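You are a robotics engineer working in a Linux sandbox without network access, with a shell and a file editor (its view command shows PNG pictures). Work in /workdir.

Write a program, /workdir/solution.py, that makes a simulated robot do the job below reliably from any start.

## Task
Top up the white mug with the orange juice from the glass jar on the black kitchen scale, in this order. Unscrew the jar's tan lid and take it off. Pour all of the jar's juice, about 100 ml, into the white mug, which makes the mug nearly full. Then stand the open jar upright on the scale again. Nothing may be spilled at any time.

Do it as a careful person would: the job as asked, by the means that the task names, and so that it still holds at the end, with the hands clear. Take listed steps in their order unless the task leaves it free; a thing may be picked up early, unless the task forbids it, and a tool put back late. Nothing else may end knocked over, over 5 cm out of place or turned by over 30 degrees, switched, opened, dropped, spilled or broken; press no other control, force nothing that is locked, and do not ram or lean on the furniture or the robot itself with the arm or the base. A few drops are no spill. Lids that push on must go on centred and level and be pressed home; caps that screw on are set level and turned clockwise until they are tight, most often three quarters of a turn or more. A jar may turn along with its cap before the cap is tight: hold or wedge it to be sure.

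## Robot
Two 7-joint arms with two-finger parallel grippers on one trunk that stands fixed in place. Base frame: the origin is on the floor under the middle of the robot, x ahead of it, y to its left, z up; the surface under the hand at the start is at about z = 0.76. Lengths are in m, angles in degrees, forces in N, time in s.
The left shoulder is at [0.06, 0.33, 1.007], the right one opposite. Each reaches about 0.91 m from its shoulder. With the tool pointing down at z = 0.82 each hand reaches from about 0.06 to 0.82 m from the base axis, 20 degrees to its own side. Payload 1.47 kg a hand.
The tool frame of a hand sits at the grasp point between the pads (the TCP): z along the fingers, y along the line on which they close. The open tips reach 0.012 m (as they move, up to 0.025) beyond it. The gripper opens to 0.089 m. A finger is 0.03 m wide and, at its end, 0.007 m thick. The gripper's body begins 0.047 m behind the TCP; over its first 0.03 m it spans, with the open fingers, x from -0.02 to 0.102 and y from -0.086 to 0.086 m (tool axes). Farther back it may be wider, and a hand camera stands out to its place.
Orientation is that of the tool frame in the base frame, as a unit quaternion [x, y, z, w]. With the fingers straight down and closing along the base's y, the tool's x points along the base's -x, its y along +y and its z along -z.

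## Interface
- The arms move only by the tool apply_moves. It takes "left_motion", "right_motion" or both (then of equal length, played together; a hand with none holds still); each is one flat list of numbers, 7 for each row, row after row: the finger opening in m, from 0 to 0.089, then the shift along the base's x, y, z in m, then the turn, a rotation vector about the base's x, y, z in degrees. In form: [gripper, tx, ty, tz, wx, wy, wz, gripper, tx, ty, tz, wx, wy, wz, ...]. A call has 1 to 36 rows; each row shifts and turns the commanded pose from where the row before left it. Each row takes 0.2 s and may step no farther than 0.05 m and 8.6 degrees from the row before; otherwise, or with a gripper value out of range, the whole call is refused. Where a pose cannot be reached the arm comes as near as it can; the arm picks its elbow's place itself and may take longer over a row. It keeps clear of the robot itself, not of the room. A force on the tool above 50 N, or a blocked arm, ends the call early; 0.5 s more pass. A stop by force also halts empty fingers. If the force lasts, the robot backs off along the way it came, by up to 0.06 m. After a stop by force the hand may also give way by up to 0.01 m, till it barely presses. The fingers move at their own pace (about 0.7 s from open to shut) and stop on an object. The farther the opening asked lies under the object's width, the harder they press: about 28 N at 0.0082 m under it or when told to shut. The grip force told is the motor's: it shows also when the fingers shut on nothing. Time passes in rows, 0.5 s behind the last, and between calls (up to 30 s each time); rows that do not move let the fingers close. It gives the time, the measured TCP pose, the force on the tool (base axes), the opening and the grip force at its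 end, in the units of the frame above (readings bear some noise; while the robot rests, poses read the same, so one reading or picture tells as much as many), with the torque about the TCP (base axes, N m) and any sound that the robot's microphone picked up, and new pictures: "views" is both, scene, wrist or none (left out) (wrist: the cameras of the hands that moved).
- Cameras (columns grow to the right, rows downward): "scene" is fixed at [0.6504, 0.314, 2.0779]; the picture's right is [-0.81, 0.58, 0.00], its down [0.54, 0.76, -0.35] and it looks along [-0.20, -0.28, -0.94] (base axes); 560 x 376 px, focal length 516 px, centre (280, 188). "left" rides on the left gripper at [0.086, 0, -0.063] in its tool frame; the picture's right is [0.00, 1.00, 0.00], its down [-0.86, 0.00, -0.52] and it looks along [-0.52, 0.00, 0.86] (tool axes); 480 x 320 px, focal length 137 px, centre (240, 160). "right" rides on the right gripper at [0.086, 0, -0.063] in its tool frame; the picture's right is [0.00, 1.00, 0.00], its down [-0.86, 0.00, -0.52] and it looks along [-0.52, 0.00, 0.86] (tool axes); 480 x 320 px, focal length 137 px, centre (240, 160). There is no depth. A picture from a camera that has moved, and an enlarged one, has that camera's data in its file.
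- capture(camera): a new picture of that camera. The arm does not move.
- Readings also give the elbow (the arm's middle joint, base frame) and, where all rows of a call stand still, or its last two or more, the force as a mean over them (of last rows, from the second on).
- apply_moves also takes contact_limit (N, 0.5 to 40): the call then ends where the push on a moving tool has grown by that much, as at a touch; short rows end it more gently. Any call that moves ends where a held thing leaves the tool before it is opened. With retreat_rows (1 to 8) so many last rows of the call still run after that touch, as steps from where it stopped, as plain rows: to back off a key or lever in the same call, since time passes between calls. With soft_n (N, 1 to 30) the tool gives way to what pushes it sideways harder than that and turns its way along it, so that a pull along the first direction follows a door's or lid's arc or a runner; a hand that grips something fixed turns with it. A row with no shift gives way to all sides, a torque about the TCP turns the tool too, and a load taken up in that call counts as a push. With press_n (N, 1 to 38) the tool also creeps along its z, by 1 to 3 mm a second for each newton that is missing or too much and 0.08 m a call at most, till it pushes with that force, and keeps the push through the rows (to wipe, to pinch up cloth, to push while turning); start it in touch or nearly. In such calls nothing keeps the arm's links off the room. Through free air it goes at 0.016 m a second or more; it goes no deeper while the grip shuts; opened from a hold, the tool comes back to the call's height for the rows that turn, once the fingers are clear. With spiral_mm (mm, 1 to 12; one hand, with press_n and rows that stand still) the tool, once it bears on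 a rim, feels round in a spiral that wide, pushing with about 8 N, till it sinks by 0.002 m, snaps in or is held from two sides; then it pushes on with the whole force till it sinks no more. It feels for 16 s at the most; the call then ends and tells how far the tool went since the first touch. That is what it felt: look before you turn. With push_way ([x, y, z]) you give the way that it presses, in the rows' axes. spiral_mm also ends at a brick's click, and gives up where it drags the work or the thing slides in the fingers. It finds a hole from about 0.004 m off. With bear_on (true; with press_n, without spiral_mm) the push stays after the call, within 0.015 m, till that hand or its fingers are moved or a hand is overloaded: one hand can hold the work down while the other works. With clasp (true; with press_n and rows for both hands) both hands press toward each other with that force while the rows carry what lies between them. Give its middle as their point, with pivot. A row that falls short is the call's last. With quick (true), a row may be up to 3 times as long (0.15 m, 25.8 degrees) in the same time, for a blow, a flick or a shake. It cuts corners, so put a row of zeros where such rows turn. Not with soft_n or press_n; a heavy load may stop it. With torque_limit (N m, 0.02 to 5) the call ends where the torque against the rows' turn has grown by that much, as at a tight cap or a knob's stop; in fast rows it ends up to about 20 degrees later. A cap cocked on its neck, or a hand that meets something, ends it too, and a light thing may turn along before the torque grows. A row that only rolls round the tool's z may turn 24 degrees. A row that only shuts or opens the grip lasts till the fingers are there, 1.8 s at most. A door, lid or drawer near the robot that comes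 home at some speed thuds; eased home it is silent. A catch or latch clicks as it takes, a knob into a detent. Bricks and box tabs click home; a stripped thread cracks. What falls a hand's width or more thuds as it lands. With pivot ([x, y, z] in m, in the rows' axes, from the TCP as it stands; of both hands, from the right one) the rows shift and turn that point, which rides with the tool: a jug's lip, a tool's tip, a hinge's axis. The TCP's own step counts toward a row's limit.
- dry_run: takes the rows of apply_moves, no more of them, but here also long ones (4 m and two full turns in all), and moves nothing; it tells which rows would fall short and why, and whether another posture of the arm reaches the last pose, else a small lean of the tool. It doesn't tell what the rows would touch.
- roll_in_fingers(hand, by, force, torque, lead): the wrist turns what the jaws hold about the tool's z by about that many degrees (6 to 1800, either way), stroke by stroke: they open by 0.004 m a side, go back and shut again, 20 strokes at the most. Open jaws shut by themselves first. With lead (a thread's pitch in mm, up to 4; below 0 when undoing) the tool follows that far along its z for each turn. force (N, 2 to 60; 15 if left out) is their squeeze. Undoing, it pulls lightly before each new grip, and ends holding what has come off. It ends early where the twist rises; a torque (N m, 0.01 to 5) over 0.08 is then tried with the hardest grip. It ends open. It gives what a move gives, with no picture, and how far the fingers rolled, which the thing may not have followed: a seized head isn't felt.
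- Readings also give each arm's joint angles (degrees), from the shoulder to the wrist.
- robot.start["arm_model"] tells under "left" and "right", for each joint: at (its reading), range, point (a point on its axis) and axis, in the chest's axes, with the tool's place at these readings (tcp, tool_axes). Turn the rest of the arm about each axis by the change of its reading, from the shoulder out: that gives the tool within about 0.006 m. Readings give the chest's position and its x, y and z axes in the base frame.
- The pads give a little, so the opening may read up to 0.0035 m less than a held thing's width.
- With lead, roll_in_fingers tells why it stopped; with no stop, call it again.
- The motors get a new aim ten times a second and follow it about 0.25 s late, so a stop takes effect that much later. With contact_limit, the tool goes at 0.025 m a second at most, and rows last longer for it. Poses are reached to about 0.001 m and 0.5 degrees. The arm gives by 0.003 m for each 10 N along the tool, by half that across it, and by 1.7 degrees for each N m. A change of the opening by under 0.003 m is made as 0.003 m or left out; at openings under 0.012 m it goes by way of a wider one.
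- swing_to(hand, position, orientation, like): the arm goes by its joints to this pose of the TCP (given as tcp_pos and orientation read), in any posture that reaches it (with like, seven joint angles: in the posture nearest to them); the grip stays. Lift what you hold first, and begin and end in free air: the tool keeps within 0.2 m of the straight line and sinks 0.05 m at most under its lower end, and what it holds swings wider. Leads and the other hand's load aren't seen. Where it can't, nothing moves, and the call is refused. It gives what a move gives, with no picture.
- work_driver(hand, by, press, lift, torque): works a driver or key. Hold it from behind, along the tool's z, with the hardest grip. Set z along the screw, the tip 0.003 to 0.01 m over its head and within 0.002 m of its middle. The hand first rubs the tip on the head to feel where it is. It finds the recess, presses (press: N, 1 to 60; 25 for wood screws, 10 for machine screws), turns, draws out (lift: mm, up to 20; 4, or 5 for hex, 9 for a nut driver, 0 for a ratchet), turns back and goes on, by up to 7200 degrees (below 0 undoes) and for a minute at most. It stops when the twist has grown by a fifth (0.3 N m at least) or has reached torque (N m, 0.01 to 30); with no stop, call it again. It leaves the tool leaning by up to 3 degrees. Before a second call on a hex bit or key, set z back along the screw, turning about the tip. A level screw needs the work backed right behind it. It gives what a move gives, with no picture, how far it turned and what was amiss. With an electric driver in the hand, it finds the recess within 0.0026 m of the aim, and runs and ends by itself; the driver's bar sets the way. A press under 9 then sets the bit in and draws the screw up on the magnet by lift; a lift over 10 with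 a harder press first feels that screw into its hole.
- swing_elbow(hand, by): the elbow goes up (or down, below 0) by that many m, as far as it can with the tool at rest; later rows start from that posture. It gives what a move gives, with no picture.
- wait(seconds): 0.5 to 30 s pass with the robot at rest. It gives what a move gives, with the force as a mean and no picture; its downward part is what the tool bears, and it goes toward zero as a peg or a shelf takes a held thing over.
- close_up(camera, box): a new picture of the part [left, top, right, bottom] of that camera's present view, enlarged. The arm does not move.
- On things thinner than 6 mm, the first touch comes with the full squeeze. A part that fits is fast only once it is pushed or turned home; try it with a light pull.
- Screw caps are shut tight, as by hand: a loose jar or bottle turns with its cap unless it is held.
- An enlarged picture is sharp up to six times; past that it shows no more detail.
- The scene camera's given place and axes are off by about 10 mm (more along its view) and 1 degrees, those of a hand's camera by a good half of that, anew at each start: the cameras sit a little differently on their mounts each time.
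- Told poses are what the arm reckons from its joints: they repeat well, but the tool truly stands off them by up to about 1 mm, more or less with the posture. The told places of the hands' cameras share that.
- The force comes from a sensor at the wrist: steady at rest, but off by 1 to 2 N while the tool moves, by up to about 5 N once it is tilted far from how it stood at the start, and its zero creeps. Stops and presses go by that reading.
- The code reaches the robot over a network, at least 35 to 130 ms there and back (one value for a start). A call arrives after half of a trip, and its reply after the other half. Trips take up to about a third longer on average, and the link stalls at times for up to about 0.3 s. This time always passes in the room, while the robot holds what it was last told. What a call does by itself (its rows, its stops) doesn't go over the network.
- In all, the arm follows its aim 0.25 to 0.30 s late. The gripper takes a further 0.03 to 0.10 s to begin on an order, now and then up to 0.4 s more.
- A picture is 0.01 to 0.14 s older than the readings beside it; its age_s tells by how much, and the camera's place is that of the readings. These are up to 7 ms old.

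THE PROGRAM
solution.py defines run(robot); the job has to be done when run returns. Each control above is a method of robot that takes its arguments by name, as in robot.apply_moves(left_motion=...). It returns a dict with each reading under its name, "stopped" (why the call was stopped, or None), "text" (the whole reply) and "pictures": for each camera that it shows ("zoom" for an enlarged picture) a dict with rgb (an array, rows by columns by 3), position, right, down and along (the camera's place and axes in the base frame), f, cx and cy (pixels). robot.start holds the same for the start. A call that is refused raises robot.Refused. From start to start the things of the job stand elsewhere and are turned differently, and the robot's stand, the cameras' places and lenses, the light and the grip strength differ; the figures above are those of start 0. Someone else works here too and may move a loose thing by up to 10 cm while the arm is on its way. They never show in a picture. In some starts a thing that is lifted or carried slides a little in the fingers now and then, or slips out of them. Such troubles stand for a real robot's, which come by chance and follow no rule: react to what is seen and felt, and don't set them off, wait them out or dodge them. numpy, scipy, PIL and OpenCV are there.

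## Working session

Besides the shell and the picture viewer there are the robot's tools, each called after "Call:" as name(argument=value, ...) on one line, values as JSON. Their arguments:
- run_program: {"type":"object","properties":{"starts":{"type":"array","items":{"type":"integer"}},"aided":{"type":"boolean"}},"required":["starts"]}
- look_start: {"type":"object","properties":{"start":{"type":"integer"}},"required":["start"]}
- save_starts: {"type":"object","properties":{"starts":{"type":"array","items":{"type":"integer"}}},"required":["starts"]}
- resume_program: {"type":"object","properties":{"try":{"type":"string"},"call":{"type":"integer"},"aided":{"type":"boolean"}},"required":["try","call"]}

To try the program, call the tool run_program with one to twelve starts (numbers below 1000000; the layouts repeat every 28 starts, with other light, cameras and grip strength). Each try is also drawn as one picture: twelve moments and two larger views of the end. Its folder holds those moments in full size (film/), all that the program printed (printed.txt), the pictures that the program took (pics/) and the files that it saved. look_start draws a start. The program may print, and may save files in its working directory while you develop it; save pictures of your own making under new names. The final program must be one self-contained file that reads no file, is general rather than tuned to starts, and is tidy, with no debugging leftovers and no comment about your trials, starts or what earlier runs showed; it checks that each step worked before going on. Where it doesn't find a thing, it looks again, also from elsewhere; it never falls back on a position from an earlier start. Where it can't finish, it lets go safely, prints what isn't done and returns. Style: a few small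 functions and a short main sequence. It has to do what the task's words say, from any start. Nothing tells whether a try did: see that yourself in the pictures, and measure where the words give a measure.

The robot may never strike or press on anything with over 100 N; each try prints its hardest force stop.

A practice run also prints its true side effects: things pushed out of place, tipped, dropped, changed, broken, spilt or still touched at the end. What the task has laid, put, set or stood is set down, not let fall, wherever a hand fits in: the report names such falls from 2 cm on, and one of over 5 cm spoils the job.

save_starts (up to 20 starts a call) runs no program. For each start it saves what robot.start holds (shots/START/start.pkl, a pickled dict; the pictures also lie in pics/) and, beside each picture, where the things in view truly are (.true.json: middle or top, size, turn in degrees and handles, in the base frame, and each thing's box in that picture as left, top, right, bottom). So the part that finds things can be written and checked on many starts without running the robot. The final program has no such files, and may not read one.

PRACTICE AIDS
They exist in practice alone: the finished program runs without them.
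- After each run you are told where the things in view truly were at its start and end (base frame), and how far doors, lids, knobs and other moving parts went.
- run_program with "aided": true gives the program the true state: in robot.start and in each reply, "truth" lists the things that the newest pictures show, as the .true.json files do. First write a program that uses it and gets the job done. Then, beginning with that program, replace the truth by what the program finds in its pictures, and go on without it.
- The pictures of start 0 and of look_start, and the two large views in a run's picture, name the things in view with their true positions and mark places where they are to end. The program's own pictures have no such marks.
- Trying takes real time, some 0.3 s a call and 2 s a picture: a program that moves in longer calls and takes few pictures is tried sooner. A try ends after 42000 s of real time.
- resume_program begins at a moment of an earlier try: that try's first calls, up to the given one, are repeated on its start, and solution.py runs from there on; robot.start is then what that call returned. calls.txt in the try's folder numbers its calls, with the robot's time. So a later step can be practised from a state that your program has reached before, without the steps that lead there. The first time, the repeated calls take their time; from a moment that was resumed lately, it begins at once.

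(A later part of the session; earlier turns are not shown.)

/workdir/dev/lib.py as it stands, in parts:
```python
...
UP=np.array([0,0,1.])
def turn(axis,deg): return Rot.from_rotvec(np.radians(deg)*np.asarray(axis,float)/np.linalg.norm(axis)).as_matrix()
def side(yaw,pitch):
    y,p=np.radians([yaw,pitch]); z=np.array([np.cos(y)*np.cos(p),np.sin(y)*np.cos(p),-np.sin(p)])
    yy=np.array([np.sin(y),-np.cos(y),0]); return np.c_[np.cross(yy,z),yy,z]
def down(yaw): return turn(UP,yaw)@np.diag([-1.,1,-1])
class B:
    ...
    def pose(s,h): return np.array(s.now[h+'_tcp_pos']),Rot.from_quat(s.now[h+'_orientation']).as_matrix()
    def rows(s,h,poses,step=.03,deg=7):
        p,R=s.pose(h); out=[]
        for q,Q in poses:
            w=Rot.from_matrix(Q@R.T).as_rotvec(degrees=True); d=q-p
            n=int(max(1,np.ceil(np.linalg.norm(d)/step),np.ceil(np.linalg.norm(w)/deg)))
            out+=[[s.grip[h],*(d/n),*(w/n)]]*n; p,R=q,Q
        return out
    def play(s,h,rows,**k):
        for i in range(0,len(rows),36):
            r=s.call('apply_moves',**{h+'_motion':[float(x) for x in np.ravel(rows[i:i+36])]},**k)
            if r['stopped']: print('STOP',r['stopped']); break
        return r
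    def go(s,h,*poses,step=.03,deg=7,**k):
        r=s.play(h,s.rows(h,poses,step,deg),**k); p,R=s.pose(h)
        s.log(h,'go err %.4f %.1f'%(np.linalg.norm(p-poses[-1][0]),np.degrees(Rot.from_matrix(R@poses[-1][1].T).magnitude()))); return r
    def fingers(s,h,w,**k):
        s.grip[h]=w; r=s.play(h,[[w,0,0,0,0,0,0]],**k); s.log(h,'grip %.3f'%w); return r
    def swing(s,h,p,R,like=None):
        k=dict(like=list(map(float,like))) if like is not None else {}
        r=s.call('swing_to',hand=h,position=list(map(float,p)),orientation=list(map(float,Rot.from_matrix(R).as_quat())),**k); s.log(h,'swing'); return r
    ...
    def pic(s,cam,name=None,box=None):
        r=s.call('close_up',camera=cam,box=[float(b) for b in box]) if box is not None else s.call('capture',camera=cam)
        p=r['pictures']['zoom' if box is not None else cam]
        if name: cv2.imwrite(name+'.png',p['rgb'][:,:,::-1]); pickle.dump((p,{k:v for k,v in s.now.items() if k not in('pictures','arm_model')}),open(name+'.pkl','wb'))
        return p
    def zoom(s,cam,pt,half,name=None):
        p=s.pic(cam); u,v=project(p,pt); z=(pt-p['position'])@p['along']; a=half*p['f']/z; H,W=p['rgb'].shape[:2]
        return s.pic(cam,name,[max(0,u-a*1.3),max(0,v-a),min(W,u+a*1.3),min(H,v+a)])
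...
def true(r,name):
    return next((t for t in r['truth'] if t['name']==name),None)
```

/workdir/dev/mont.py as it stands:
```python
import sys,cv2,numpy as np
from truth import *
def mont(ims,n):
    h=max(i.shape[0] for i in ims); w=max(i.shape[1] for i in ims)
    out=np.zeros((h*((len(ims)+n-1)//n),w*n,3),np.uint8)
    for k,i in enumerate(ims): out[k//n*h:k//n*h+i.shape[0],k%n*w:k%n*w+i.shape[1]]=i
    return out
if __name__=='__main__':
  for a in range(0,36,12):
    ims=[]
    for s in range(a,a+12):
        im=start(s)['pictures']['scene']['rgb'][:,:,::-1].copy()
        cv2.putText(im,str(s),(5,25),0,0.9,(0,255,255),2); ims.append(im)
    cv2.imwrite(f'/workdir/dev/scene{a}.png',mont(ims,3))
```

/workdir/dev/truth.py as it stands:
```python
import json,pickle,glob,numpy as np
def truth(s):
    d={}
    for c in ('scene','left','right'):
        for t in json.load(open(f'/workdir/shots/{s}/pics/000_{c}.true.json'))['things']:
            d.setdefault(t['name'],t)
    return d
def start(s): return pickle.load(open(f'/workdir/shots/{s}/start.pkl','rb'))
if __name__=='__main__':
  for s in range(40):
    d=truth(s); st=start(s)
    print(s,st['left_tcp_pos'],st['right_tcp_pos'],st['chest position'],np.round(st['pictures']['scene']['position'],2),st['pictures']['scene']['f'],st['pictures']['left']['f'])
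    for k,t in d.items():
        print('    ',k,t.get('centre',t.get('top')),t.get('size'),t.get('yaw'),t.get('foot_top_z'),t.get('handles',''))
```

Call:
run_program(starts=[22,0,1,4], aided=true)

```text
start 22: the program ran to its end; ended at 34 s after 21 calls; force stops 0; side effects: jar tipped; picture: runs/013_start22/film.png
truly, at the start (base frame, m): frosted glass jar middle [0.678, 0.1, 0.815], turned -90.0 degrees; mug middle [0.603, -0.149, 0.807], turned -175.0 degrees; kitchen scale pan top [0.678, 0.1, 0.778], turned -90.0 degrees; lid middle [0.678, 0.1, 0.855], turned -90.0 degrees; kitchen scale tare button middle [0.574, 0.045, 0.779], slid to -0.0 (shut 0.0, open 0.002)
truly, at the end (base frame, m): frosted glass jar middle [0.753, -0.079, 0.795], turned -154.0 degrees; mug middle [0.603, -0.149, 0.807], turned -175.0 degrees; kitchen scale pan top [0.678, 0.1, 0.778], turned -90.0 degrees; kitchen scale middle [0.66, 0.1, 0.769], turned -90.0 degrees; kitchen scale tare button middle [0.574, 0.045, 0.779], slid to -0.0 (shut 0.0, open 0.002); cross screwdriver middle [0.794, -0.03, 0.775], turned -88.0 degrees; marker pen middle [0.88, 0.1, 0.769], turned -10.0 degrees; lid middle [0.77, -0.116, 0.795], turned -154.0 degrees; hook bin middle [0.92, 0.225, 0.822], turned -90.0 degrees; steel nut middle [0.9, -0.06, 0.764], turned -59.0 degrees; steel washer middle [0.935, -0.03, 0.761], turned -81.0 degrees; steel washer middle [0.88, -0.13, 0.761], turned -33.0 degrees; steel nut middle [0.925, -0.1, 0.764], turned -33.0 degrees; flashlight middle [1.01, 0.05, 0.782], turned -78.0 degrees; black test button middle [0.84, -0.228, 0.812], slid to -0.0 (shut 0.0, open 0.002); test box switch middle [0.809, -0.25, 0.812],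 turned to -12.0 degrees (shut -12.0, open 12.0)
truly, parts that move: kitchen scale tare button slides from 0 (shut) to 2 (open) mm: -0 at the start, -0 to -0 on the way, -0 at the end; black test button slides from 0 (shut) to 2 (open) mm: -0 at the start, -0 to -0 on the way, -0 at the end; test box switch turns from -12 (shut) to 12 (open) degrees: -12 at the start, -12 to -12 on the way, -12 at the end; red reset button slides from 0 (shut) to 2 (open) mm: -0 at the start, -0 to -0 on the way, -0 at the end; front test outlet slides from 0 (shut) to 0 (open) mm: -0 at the start, -0 to -0 on the way, -0 at the end; rear test outlet slides from 0 (shut) to 0 (open) mm: -0 at the start, -0 to -0 on the way, -0 at the end
STOP stopped in row 5 (right hand): the held thing left the tool; the commanded pose is now the measured one
21.0 0.824:-9/0/0.2 0.828:-9/0/-3.7 0.834:-9/0/-3.7 0.839:-10/0/-3.6 0.844:-9/0/-3.6 0.849:-9/0/-3.6 0.854:-10/0/-3.8 0.874:-9/0/-3.5 0.894:-10/0/-3.8 0.914:-9/0/-3.5 0.934:-9/0/-3.7 0.934:-9/0/-3.7 0.934:-139/90/-0.1stopped in row 5 (right hand): the held thing left the tool; the commanded pose is now the measured one 0.935:-140/90/-0.1 0.934:-139/90/-0.1 0.934:-139/90/-0.1 0.934:-139/90/0.0

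start 0: the program ran to its end; ended at 34 s after 21 calls; force stops 0; side effects: jar is still touched; picture: runs/013_start0/film.png
truly, at the start (base frame, m): frosted glass jar middle [0.578, 0.2, 0.815], turned -90.0 degrees; mug middle [0.475, -0.133, 0.807], turned -10.0 degrees; kitchen scale pan top [0.578, 0.2, 0.778], turned -90.0 degrees; lid middle [0.578, 0.2, 0.855], turned -90.0 degrees; kitchen scale tare button middle [0.474, 0.145, 0.779], slid to -0.0 (shut 0.0, open 0.002)
truly, at the end (base frame, m): frosted glass jar middle [0.578, 0.2, 0.925], turned -90.0 degrees; mug middle [0.475, -0.133, 0.807], turned -10.0 degrees; kitchen scale pan top [0.578, 0.2, 0.778], turned -90.0 degrees; lid middle [0.578, 0.2, 0.965], turned -90.0 degrees; kitchen scale middle [0.56, 0.2, 0.769], turned -90.0 degrees; cross screwdriver middle [0.7, 0.07, 0.775], turned -96.0 degrees; marker pen middle [0.78, 0.2, 0.769], turned -10.0 degrees; hook bin middle [0.82, 0.325, 0.822], turned -90.0 degrees; steel nut middle [0.8, 0.04, 0.764], turned -59.0 degrees; steel washer middle [0.835, 0.07, 0.761], turned -81.0 degrees; steel washer middle [0.78, -0.03, 0.761], turned -33.0 degrees; steel nut middle [0.825, 0.0, 0.764], turned -33.0 degrees; flashlight middle [0.91, 0.15, 0.782], turned -78.0 degrees; black test button middle [0.74, -0.128, 0.812], slid to -0.0 (shut 0.0, open 0.002); test box switch middle [0.709, -0.15, 0.812], turned to -12.0 degrees (shut -12.0, open 12.0); ink pad middle [0.85, 0.47, 0.768], turned -90.0 degrees
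truly, parts that move: kitchen scale tare button slides from 0 (shut) to 2 (open) mm: -0 at the start, -0 to -0 on the way, -0 at the end; test box switch turns from -12 (shut) to 12 (open) degrees: -12 at the start, -12 to -12 on the way, -12 at the end; front test outlet slides from 0 (shut) to 0 (open) mm: -0 at the start, -0 to -0 on the way, -0 at the end; black test button slides from 0 (shut) to 2 (open) mm: -0 at the start, -0 to -0 on the way, -0 at the end; red reset button slides from 0 (shut) to 2 (open) mm: -0 at the start, -0 to -0 on the way, -0 at the end; rear test outlet slides from 0 (shut) to 0 (open) mm: -0 at the start, -0 to -0 on the way, -0 at the end
28.1 0.824:-9/0/0.0 0.827:-9/0/-3.8 0.834:-9/0/-4.2 0.838:-9/0/-4.0 0.843:-9/0/-4.2 0.849:-9/0/-4.0 0.853:-9/0/-3.9 0.873:-9/0/-3.9 0.893:-9/0/-4.1 0.913:-9/0/-4.1 0.934:-9/0/-4.2 0.934:-9/0/-3.9 0.934:-9/0/-3.9 0.933:-8/0/-3.8 0.933:-9/0/-3.9 0.933:-9/0/-3.9 0.934:-9/0/-3.8

start 1: the program ran to its end; ended at 34 s after 21 calls; force stops 0; side effects: jar is still touched; picture: runs/013_start1/film.png
truly, at the start (base frame, m): frosted glass jar middle [0.678, 0.25, 0.815], turned -90.0 degrees; mug middle [0.555, -0.122, 0.807], turned 114.0 degrees; kitchen scale pan top [0.678, 0.25, 0.778], turned -90.0 degrees; kitchen scale tare button middle [0.574, 0.195, 0.779], slid to -0.0 (shut 0.0, open 0.002)
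truly, at the end (base frame, m): frosted glass jar middle [0.678, 0.251, 0.925], turned -89.0 degrees; mug middle [0.555, -0.122, 0.807], turned 114.0 degrees; kitchen scale pan top [0.678, 0.25, 0.778], turned -90.0 degrees; lid middle [0.678, 0.251, 0.965], turned -89.0 degrees; kitchen scale middle [0.66, 0.25, 0.769], turned -90.0 degrees; cross screwdriver middle [0.8, 0.12, 0.775], turned -96.0 degrees; marker pen middle [0.88, 0.25, 0.769], turned -10.0 degrees; hook bin middle [0.92, 0.375, 0.822], turned -90.0 degrees; steel nut middle [0.9, 0.09, 0.764], turned -59.0 degrees; steel washer middle [0.935, 0.12, 0.761], turned -81.0 degrees; steel washer middle [0.88, 0.02, 0.761], turned -33.0 degrees; steel nut middle [0.925, 0.05, 0.764], turned -33.0 degrees; flashlight middle [1.01, 0.2, 0.782], turned -78.0 degrees; black test button middle [0.84, -0.078, 0.812], slid to -0.0 (shut 0.0, open 0.002); test box switch middle [0.809, -0.1, 0.812], turned to -12.0 degrees (shut -12.0, open 12.0); ink pad middle [0.95, 0.52, 0.768], turned -90.0 degrees
truly, parts that move: kitchen scale tare button slides from 0 (shut) to 2 (open) mm: -0 at the start, -0 to -0 on the way, -0 at the end; test box switch turns from -12 (shut) to 12 (open) degrees: -12 at the start, -12 to -12 on the way, -12 at the end; black test button slides from 0 (shut) to 2 (open) mm: -0 at the start, -0 to -0 on the way, -0 at the end; red reset button slides from 0 (shut) to 2 (open) mm: -0 at the start, -0 to -0 on the way, -0 at the end; front test outlet slides from 0 (shut) to 0 (open) mm: -0 at the start, -0 to -0 on the way, -0 at the end; rear test outlet slides from 0 (shut) to 0 (open) mm: -0 at the start, -0 to -0 on the way, -0 at the end
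25.3 0.824:-9/0/0.6 0.828:-9/0/-3.0 0.834:-9/0/-3.0 0.838:-9/0/-3.4 0.844:-10/0/-3.0 0.849:-9/0/-2.9 0.854:-9/0/-3.3 0.874:-9/0/-3.1 0.894:-9/0/-3.0 0.914:-9/0/-3.4 0.934:-9/0/-2.8 0.934:-9/0/-3.0 0.934:-9/0/-2.7 0.934:-9/0/-3.1 0.934:-9/0/-2.7 0.934:-9/0/-2.7 0.934:-9/0/-3.2

start 4: the program ran to its end; ended at 34 s after 21 calls; force stops 0; side effects: jar is still touched; picture: runs/013_start4/film.png
truly, at the start (base frame, m): frosted glass jar middle [0.578, 0.1, 0.815], turned -90.0 degrees; mug middle [0.545, -0.226, 0.807], turned -127.0 degrees; kitchen scale pan top [0.578, 0.1, 0.778], turned -90.0 degrees; lid middle [0.578, 0.1, 0.855], turned -90.0 degrees; kitchen scale tare button middle [0.474, 0.045, 0.779], slid to -0.0 (shut 0.0, open 0.002); kitchen scale middle [0.56, 0.1, 0.769], turned -90.0 degrees
truly, at the end (base frame, m): frosted glass jar middle [0.578, 0.1, 0.925], turned -90.0 degrees; mug middle [0.545, -0.226, 0.807], turned -127.0 degrees; kitchen scale pan top [0.578, 0.1, 0.778], turned -90.0 degrees; lid middle [0.578, 0.1, 0.965], turned -90.0 degrees; kitchen scale middle [0.56, 0.1, 0.769], turned -90.0 degrees; cross screwdriver middle [0.7, -0.03, 0.775], turned -96.0 degrees; marker pen middle [0.78, 0.1, 0.769], turned -10.0 degrees; hook bin middle [0.82, 0.225, 0.822], turned -90.0 degrees; steel nut middle [0.8, -0.06, 0.764], turned -59.0 degrees; steel washer middle [0.835, -0.03, 0.761], turned -81.0 degrees; steel washer middle [0.78, -0.13, 0.761], turned -33.0 degrees; steel nut middle [0.825, -0.1, 0.764], turned -33.0 degrees; flashlight middle [0.91, 0.05, 0.782], turned -78.0 degrees; black test button middle [0.74, -0.228, 0.812], slid to -0.0 (shut 0.0, open 0.002); test box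 switch middle [0.709, -0.25, 0.812], turned to -12.0 degrees (shut -12.0, open 12.0); ink pad middle [0.85, 0.37, 0.768], turned -90.0 degrees
truly, parts that move: kitchen scale tare button slides from 0 (shut) to 2 (open) mm: -0 at the start, -0 to -0 on the way, -0 at the end; test box switch turns from -12 (shut) to 12 (open) degrees: -12 at the start, -12 to -12 on the way, -12 at the end; black test button slides from 0 (shut) to 2 (open) mm: -0 at the start, -0 to -0 on the way, -0 at the end; red reset button slides from 0 (shut) to 2 (open) mm: -0 at the start, -0 to -0 on the way, -0 at the end; front test outlet slides from 0 (shut) to 0 (open) mm: -0 at the start, -0 to -0 on the way, -0 at the end
27.9 0.824:-9/0/-0.6 0.828:-9/0/-3.9 0.834:-9/0/-3.9 0.839:-9/0/-3.8 0.844:-9/0/-3.8 0.849:-9/0/-4.1 0.854:-9/0/-4.0 0.874:-9/0/-3.9 0.893:-9/0/-3.8 0.914:-9/0/-4.3 0.934:-9/0/-4.0 0.934:-9/0/-3.4 0.934:-9/0/-3.6 0.934:-9/0/-3.7 0.934:-9/0/-3.9 0.934:-9/0/-4.0 0.933:-8/0/-3.7
```

```bash
cd /workdir; cat > dev/e8.py <<'E'
def run(robot):
    b=B(robot); b.log=lambda *a:None
    jar=np.array(true(robot.start,'frosted glass jar')['centre']); mug=np.array(true(robot.start,'mug')['centre'])
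    yaw=np.degrees(np.arctan2(jar[1]+.33,jar[0]-.06))-25
    b.go('left',(np.array([.42,.40,1.12]),down(100)),(np.array([jar[0]-.05,jar[1]+.15,1.08]),down(180+yaw)),step=.05,deg=8.5)
    R=side(yaw,13); f=side(yaw,0)[:,2]; g=np.r_[jar[:2],.824]-.003*f
    r=b.swing('right',g-.10*f+.12*UP,R,[50,55,0,90,-140,55,160])
    b.go('right',(g-.08*f+.015*UP,R))
    b.go('right',(g,R),step=.015)
    b.fingers('right',0.0)
    top=np.r_[jar[:2],.879]; Q=down(180+yaw)
    b.go('left',(top+.06*UP,Q)); b.go('left',(top,Q),step=.015); b.fingers('left',0.)
    for i in range(20):
        r=b.play('left',[[0,0,0,0.001,0,0,0]]*2+[[0]*7]*2)
        print(r['left_mean force'][2],r.get('heard'),end='; ')
        if r.get('heard') or (i>2 and r['left_mean force'][2]>-2): break
    b.go('left',(top+.07*UP,Q))
    spot=top+[-.06,.19,0]; spot[2]=.879-.842+.76
    b.go('left',(spot+.12*UP,Q),(spot+.012*UP,Q))
    r=b.go('left',(spot-.01*UP,Q),step=.004,contact_limit=3); print(r['left_tcp_pos'])
    b.fingers('left',.089); b.go('left',(spot+.2*UP,Q))
    b.pic('right','open')
E
cat dev/lib.py dev/e8.py > solution.py
```

```text
(no output)
```

Call:
run_program(starts=[4], aided=true)

```text
start 4: the program ran to its end; ended at 41 s after 20 calls; force stops 0; side effects: jar is still touched; picture: runs/014_start4/film.png
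truly, at the start (base frame, m): frosted glass jar middle [0.578, 0.1, 0.815], turned -90.0 degrees; mug middle [0.545, -0.226, 0.807], turned -127.0 degrees; kitchen scale pan top [0.578, 0.1, 0.778], turned -90.0 degrees; lid middle [0.578, 0.1, 0.855], turned -90.0 degrees; kitchen scale tare button middle [0.474, 0.045, 0.779], slid to -0.0 (shut 0.0, open 0.002); kitchen scale middle [0.56, 0.1, 0.769], turned -90.0 degrees
truly, at the end (base frame, m): frosted glass jar middle [0.578, 0.1, 0.815], turned -89.0 degrees; mug middle [0.545, -0.226, 0.807], turned -127.0 degrees; kitchen scale pan top [0.578, 0.1, 0.778], turned -90.0 degrees; kitchen scale middle [0.56, 0.1, 0.769], turned -90.0 degrees; cross screwdriver middle [0.7, -0.03, 0.775], turned -96.0 degrees; lid middle [0.519, 0.29, 0.773], turned -89.0 degrees; marker pen middle [0.78, 0.1, 0.769], turned -10.0 degrees; hook bin middle [0.82, 0.225, 0.822], turned -90.0 degrees; steel nut middle [0.8, -0.06, 0.764], turned -59.0 degrees; steel washer middle [0.835, -0.03, 0.761], turned -81.0 degrees; steel washer middle [0.78, -0.13, 0.761], turned -33.0 degrees; steel nut middle [0.825, -0.1, 0.764], turned -33.0 degrees; flashlight middle [0.91, 0.05, 0.782], turned -78.0 degrees; intake card middle [0.72, 0.47, 0.76], turned -87.0 degrees; black test button middle [0.74, -0.228, 0.812], slid to -0.0 (shut 0.0, open 0.002); test box switch middle [0.709, -0.25, 0.812], turned to -12.0 degrees (shut -12.0, open 12.0)
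truly, parts that move: kitchen scale tare button slides from 0 (shut) to 2 (open) mm: -0 at the start, -0 to -0 on the way, -0 at the end; test box switch turns from -12 (shut) to 12 (open) degrees: -12 at the start, -12 to -12 on the way, -12 at the end; black test button slides from 0 (shut) to 2 (open) mm: -0 at the start, -0 to -0 on the way, -0 at the end
-1.0 None; -4.57 None; -6.31 None; -7.68 None; -9.25 None; -0.33 pop; STOP stopped in row 6 (left hand): the force on the tool changed by as much as was asked; the commanded pose now lies on the row's line, as far along as the tool got
[0.5188, 0.2894, 0.7967]
```

```bash
cd /workdir; tail -1 runs/014_start4/calls.txt; cat > dev/e9.py <<'E'
def pour(mug,yaw,psi,th,d,h,pitch=13,below=.028):
    u=turn(UP,yaw+psi)@[1,0,0]; T=turn(np.cross(UP,u),th)
    lip=np.r_[mug[:2],.855+h]-d*u; mouth=lip-T@(.035*u)
    f=turn(UP,yaw)@[1,0,0]
    return mouth+T@(-below*UP-.003*f),T@side(yaw,pitch)
def extra(r): return [(k,v) for k,v in r.items() if not k.startswith(('left','right','text','chest','truth','pictures','clock','stopped'))]
def run(robot):
    b=B(robot); b.log=lambda *a:None
    mug=np.array([.545,-.226]); beta=12; psi=80
    p,R=b.pose('right'); b.go('right',(p+.12*UP,R),step=.015)
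    hs=lambda th:np.interp(th,[0,45,60,90,120],[.11,.05,.05,.045,.04])
    P=lambda th:pour(mug,beta-25+.1*th,psi,th,.018,hs(th))
    b.go('right',P(0),step=.02,deg=4)
    # observer
    b.go('left',(np.array([.55,.05,1.05]),down(90)),step=.05,deg=8)
    Q=turn([1,0,0],-30)@down(90); b.go('left',(np.array([.62,-.02,.95]),turn(UP,-15)@Q))
    b.pic('right','over')
    b.go('right',*[P(t) for t in range(5,41,5)],deg=4)
    for th in range(45,116,5):
        r=b.play('right',b.rows('right',[P(th)],.01,1.5)+[[0]*7]*2)
        print(th,r['right_mean force'],np.round(r['right_joint angles']),extra(r))
        b.pic('right','r%03d'%th)
        b.zoom('left',np.r_[mug,.87],.09,'s%03d'%th)
    b.go('right',*[P(t) for t in range(110,-1,-5)],deg=5)
    b.pic('right','rend'); b.zoom('left',np.r_[mug,.84],.09,'send')
E
cat dev/lib.py dev/e9.py > solution.py
```

```text
20 41.4 s capture
```

Call:
resume_program(try="014_start4", call=20, aided=true)

```text
start 4: the program ran to its end; ended at 101 s after 71 calls; force stops 0; side effects: spilled 59 ml or g; jar is still touched; something was spilt; picture: runs/015_start4/film.png
truly, at the start (base frame, m): frosted glass jar middle [0.578, 0.1, 0.815], turned -90.0 degrees; mug middle [0.545, -0.226, 0.807], turned -127.0 degrees; kitchen scale pan top [0.578, 0.1, 0.778], turned -90.0 degrees; lid middle [0.578, 0.1, 0.855], turned -90.0 degrees; kitchen scale tare button middle [0.474, 0.045, 0.779], slid to -0.0 (shut 0.0, open 0.002); kitchen scale middle [0.56, 0.1, 0.769], turned -90.0 degrees
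truly, at the end (base frame, m): frosted glass jar middle [0.525, -0.274, 0.928], turned -117.0 degrees; mug middle [0.545, -0.226, 0.807], turned -127.0 degrees; kitchen scale pan top [0.578, 0.1, 0.778], turned -90.0 degrees; cross screwdriver middle [0.7, -0.03, 0.775], turned -96.0 degrees; kitchen scale middle [0.56, 0.1, 0.769], turned -90.0 degrees; test box switch middle [0.709, -0.25, 0.812], turned to -12.0 degrees (shut -12.0, open 12.0); kitchen scale tare button middle [0.474, 0.045, 0.779], slid to -0.0 (shut 0.0, open 0.002); front test outlet middle [0.717, -0.317, 0.801], slid to -0.0 (shut 0.0, open 0.0); red reset button middle [0.74, -0.267, 0.812], slid to -0.0 (shut 0.0, open 0.002); black test button middle [0.74, -0.228, 0.812], slid to -0.0 (shut 0.0, open 0.002); steel nut middle [0.8, -0.06, 0.764], turned -59.0 degrees; marker pen middle [0.78, 0.1, 0.769], turned -10.0 degrees; steel washer middle [0.78, -0.13, 0.761], turned -33.0 degrees; steel washer middle [0.835, -0.03, 0.761], turned -81.0 degrees; steel nut middle [0.825, -0.1, 0.764], turned -33.0 degrees; rear test outlet middle [0.771, -0.317, 0.801], slid to -0.0 (shut 0.0, open 0.0)
truly, parts that move: kitchen scale tare button slides from 0 (shut) to 2 (open) mm: -0 at the start, -0 to -0 on the way, -0 at the end; test box switch turns from -12 (shut) to 12 (open) degrees: -12 at the start, -12 to -12 on the way, -12 at the end; black test button slides from 0 (shut) to 2 (open) mm: -0 at the start, -0 to -0 on the way, -0 at the end; front test outlet slides from 0 (shut) to 0 (open) mm: -0 at the start, -0 to -0 on the way, -0 at the end; red reset button slides from 0 (shut) to 2 (open) mm: -0 at the start, -0 to -0 on the way, -0 at the end; rear test outlet slides from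 0 (shut) to 0 (open) mm: -0 at the start, -0 to -0 on the way, -0 at the end
45 [0.36, -0.16, -3.53] [  22.   -5.   -1.  155. -127.   53.  109.] []
50 [0.23, -0.15, -3.98] [  22.   -5.   -0.  155. -126.   54.  103.] []
55 [0.49, -0.17, -3.4] [  22.   -5.    0.  154. -123.   54.   96.] []
60 [-0.03, -0.01, -3.5] [  22.   -5.    1.  154. -122.   56.   91.] []
65 [0.53, -0.28, -3.39] [  22.   -5.    1.  154. -121.   56.   85.] []
70 [0.43, -0.41, -3.05] [  22.   -4.    2.  153. -120.   58.   80.] []
75 [0.27, -0.05, -2.96] [  23.   -4.    3.  153. -118.   59.   75.] []
80 [0.45, 0.05, -3.03] [  23.   -3.    3.  152. -116.   61.   70.] []
85 [0.53, -0.05, -2.79] [  24.   -2.    4.  152. -117.   63.   65.] []
90 [0.3, -0.09, -2.81] [  24.   -2.    4.  152. -116.   64.   60.] []
95 [0.15, -0.04, -2.64] [  24.   -0.    5.  151. -115.   67.   56.] []
100 [0.32, -0.2, -2.71] [  25.    1.    6.  151. -116.   69.   52.] []
105 [0.41, -0.11, -2.46] [  25.    1.    6.  150. -115.   71.   48.] []
110 [0.38, -0.19, -2.71] [  26.    2.    6.  150. -116.   72.   43.] []
115 [0.7, -0.07, -2.55] [  26.    4.    7.  149. -115.   75.   40.] []
```

```bash
cd /workdir/dev; cat > m.py <<'E'
import cv2,sys,glob
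from mont import mont
d=sorted(glob.glob('/workdir/runs/'+sys.argv[1]+'*'))[-1]+'/'; n=int(sys.argv[2]); H=int(sys.argv[3]); ims=[]
for pat in sys.argv[4:]:
    for f in sorted(glob.glob(d+pat+'.png')):
        i=cv2.imread(f); i=cv2.resize(i,None,fx=H/i.shape[0],fy=H/i.shape[0],interpolation=cv2.INTER_AREA); cv2.putText(i,f.split('/')[-1][:-4],(3,14),0,.5,(0,255,255),1); ims.append(i)
cv2.imwrite('/workdir/dev/z.png',mont(ims,n))
E
python m.py 015 4 260 s045 s050 s055 s060 s070 s080 s090 s100 s115 send r050 r070 r090 r115 rend over
```

```text
(no output)
```

View /workdir/dev/z.png

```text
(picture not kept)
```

```bash
cd /workdir; cat > dev/e9.py <<'E'
def pour(mug,yaw,psi,th,d,h,pitch=13,below=.028):
    u=turn(UP,yaw+psi)@[1,0,0]; T=turn(np.cross(UP,u),th)
    lip=np.r_[mug[:2],.855+h]-d*u; mouth=lip-T@(.035*u)
    f=turn(UP,yaw)@[1,0,0]
    return mouth+T@(-below*UP-.003*f),T@side(yaw,pitch)
def extra(r): return [(k,v) for k,v in r.items() if not k.startswith(('left','right','text','chest','truth','pictures','clock','stopped'))]
def run(robot):
    b=B(robot); b.log=lambda *a:None
    mug=np.array([.545,-.226]); beta=12; psi=PSI
    p,R=b.pose('right'); b.go('right',(p+.12*UP,R),step=.015)
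    hs=lambda th:np.interp(th,[0,40,60,90,120],HS)
    ds=lambda th:np.interp(th,[0,40,60,90,120],DS)
    P=lambda th:pour(mug,beta-25+.1*th,psi,th,ds(th),hs(th))
    b.go('right',P(0),step=.02,deg=4)
    b.go('right',*[P(t) for t in np.linspace(5,T0,7)],deg=6)
    f0=b.play('right',[[0]*7]*4)['right_mean force']; t0=b.now['clock']
    r=b.play('right',b.rows('right',[P(t) for t in np.arange(T0+STEP,TE+.1,STEP)],.15,25),**({'quick':True} if STEP>8 else {}))
    print(r['clock']-t0,f0,extra(r)); b.pic('right','rmid')
    r=b.play('right',[[0]*7]*12); print(r['right_mean force'])
    b.pic('right','rlate')
    b.go('right',*[P(t) for t in np.linspace(TE,0,16)[1:]],deg=8.5)
    b.go('right',(P(0)[0]+[0,-.12,0],P(0)[1]))
    b.pic('right','rend'); b.zoom('scene',np.r_[mug,.82],.09,'send')
E
cat > dev/px.sh <<'E'
cd /workdir; (cat dev/lib.py; echo "$1"; cat dev/e9.py) > solution.py
E
bash dev/px.sh "PSI=45;T0=38;TE=110;STEP=8;HS=[.11,.045,.03,.018,.015];DS=[.02,.02,.02,.02,.02]"
```

```text
(no output)
```

Call:
resume_program(try="014_start4", call=20)

```text
start 4: the program ran to its end; ended at 63 s after 13 calls; force stops 0; side effects: spilled 6 ml or g; jar is still touched; something was spilt; picture: runs/016_start4/film.png
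truly, at the start (base frame, m): frosted glass jar middle [0.578, 0.1, 0.815], turned -90.0 degrees; mug middle [0.545, -0.226, 0.807], turned -127.0 degrees; kitchen scale pan top [0.578, 0.1, 0.778], turned -90.0 degrees; lid middle [0.578, 0.1, 0.855], turned -90.0 degrees; kitchen scale tare button middle [0.474, 0.045, 0.779], slid to -0.0 (shut 0.0, open 0.002); kitchen scale middle [0.56, 0.1, 0.769], turned -90.0 degrees
truly, at the end (base frame, m): frosted glass jar middle [0.498, -0.376, 0.928], turned -117.0 degrees; mug middle [0.545, -0.226, 0.807], turned -127.0 degrees; kitchen scale pan top [0.578, 0.1, 0.778], turned -90.0 degrees; lid middle [0.519, 0.29, 0.773], turned -89.0 degrees; front test outlet middle [0.717, -0.317, 0.801], slid to -0.0 (shut 0.0, open 0.0); test box switch middle [0.709, -0.25, 0.812], turned to -12.0 degrees (shut -12.0, open 12.0); red reset button middle [0.74, -0.267, 0.812], slid to -0.0 (shut 0.0, open 0.002); kitchen scale middle [0.56, 0.1, 0.769], turned -90.0 degrees; black test button middle [0.74, -0.228, 0.812], slid to -0.0 (shut 0.0, open 0.002); rear test outlet middle [0.771, -0.317, 0.801], slid to -0.0 (shut 0.0, open 0.0); kitchen scale tare button middle [0.474, 0.045, 0.779], slid to -0.0 (shut 0.0, open 0.002); power strip cord middle [0.768, -0.53, 0.772]; hook bin middle [0.82, 0.225, 0.822], turned -90.0 degrees; marker pen middle [0.78, 0.1, 0.769], turned -10.0 degrees; steel washer middle [0.78, -0.13, 0.761], turned -33.0 degrees; cross screwdriver middle [0.7, -0.03, 0.775], turned -96.0 degrees
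truly, parts that move: kitchen scale tare button slides from 0 (shut) to 2 (open) mm: -0 at the start, -0 to -0 on the way, -0 at the end; black test button slides from 0 (shut) to 2 (open) mm: -0 at the start, -0 to -0 on the way, -0 at the end; test box switch turns from -12 (shut) to 12 (open) degrees: -12 at the start, -12 to -12 on the way, -12 at the end; front test outlet slides from 0 (shut) to 0 (open) mm: -0 at the start, -0 to -0 on the way, -0 at the end; red reset button slides from 0 (shut) to 2 (open) mm: -0 at the start, -0 to -0 on the way, -0 at the end; rear test outlet slides from 0 (shut) to 0 (open) mm: -0 at the start, -0 to -0 on the way, -0 at the end
2.3999999999999986 [0.39, -0.3, -3.6] []
[0.37, -0.24, -2.65]
```

```bash
cd /workdir/dev; python m.py 016 4 280 rmid rlate rend send
```

```text
(no output)
```

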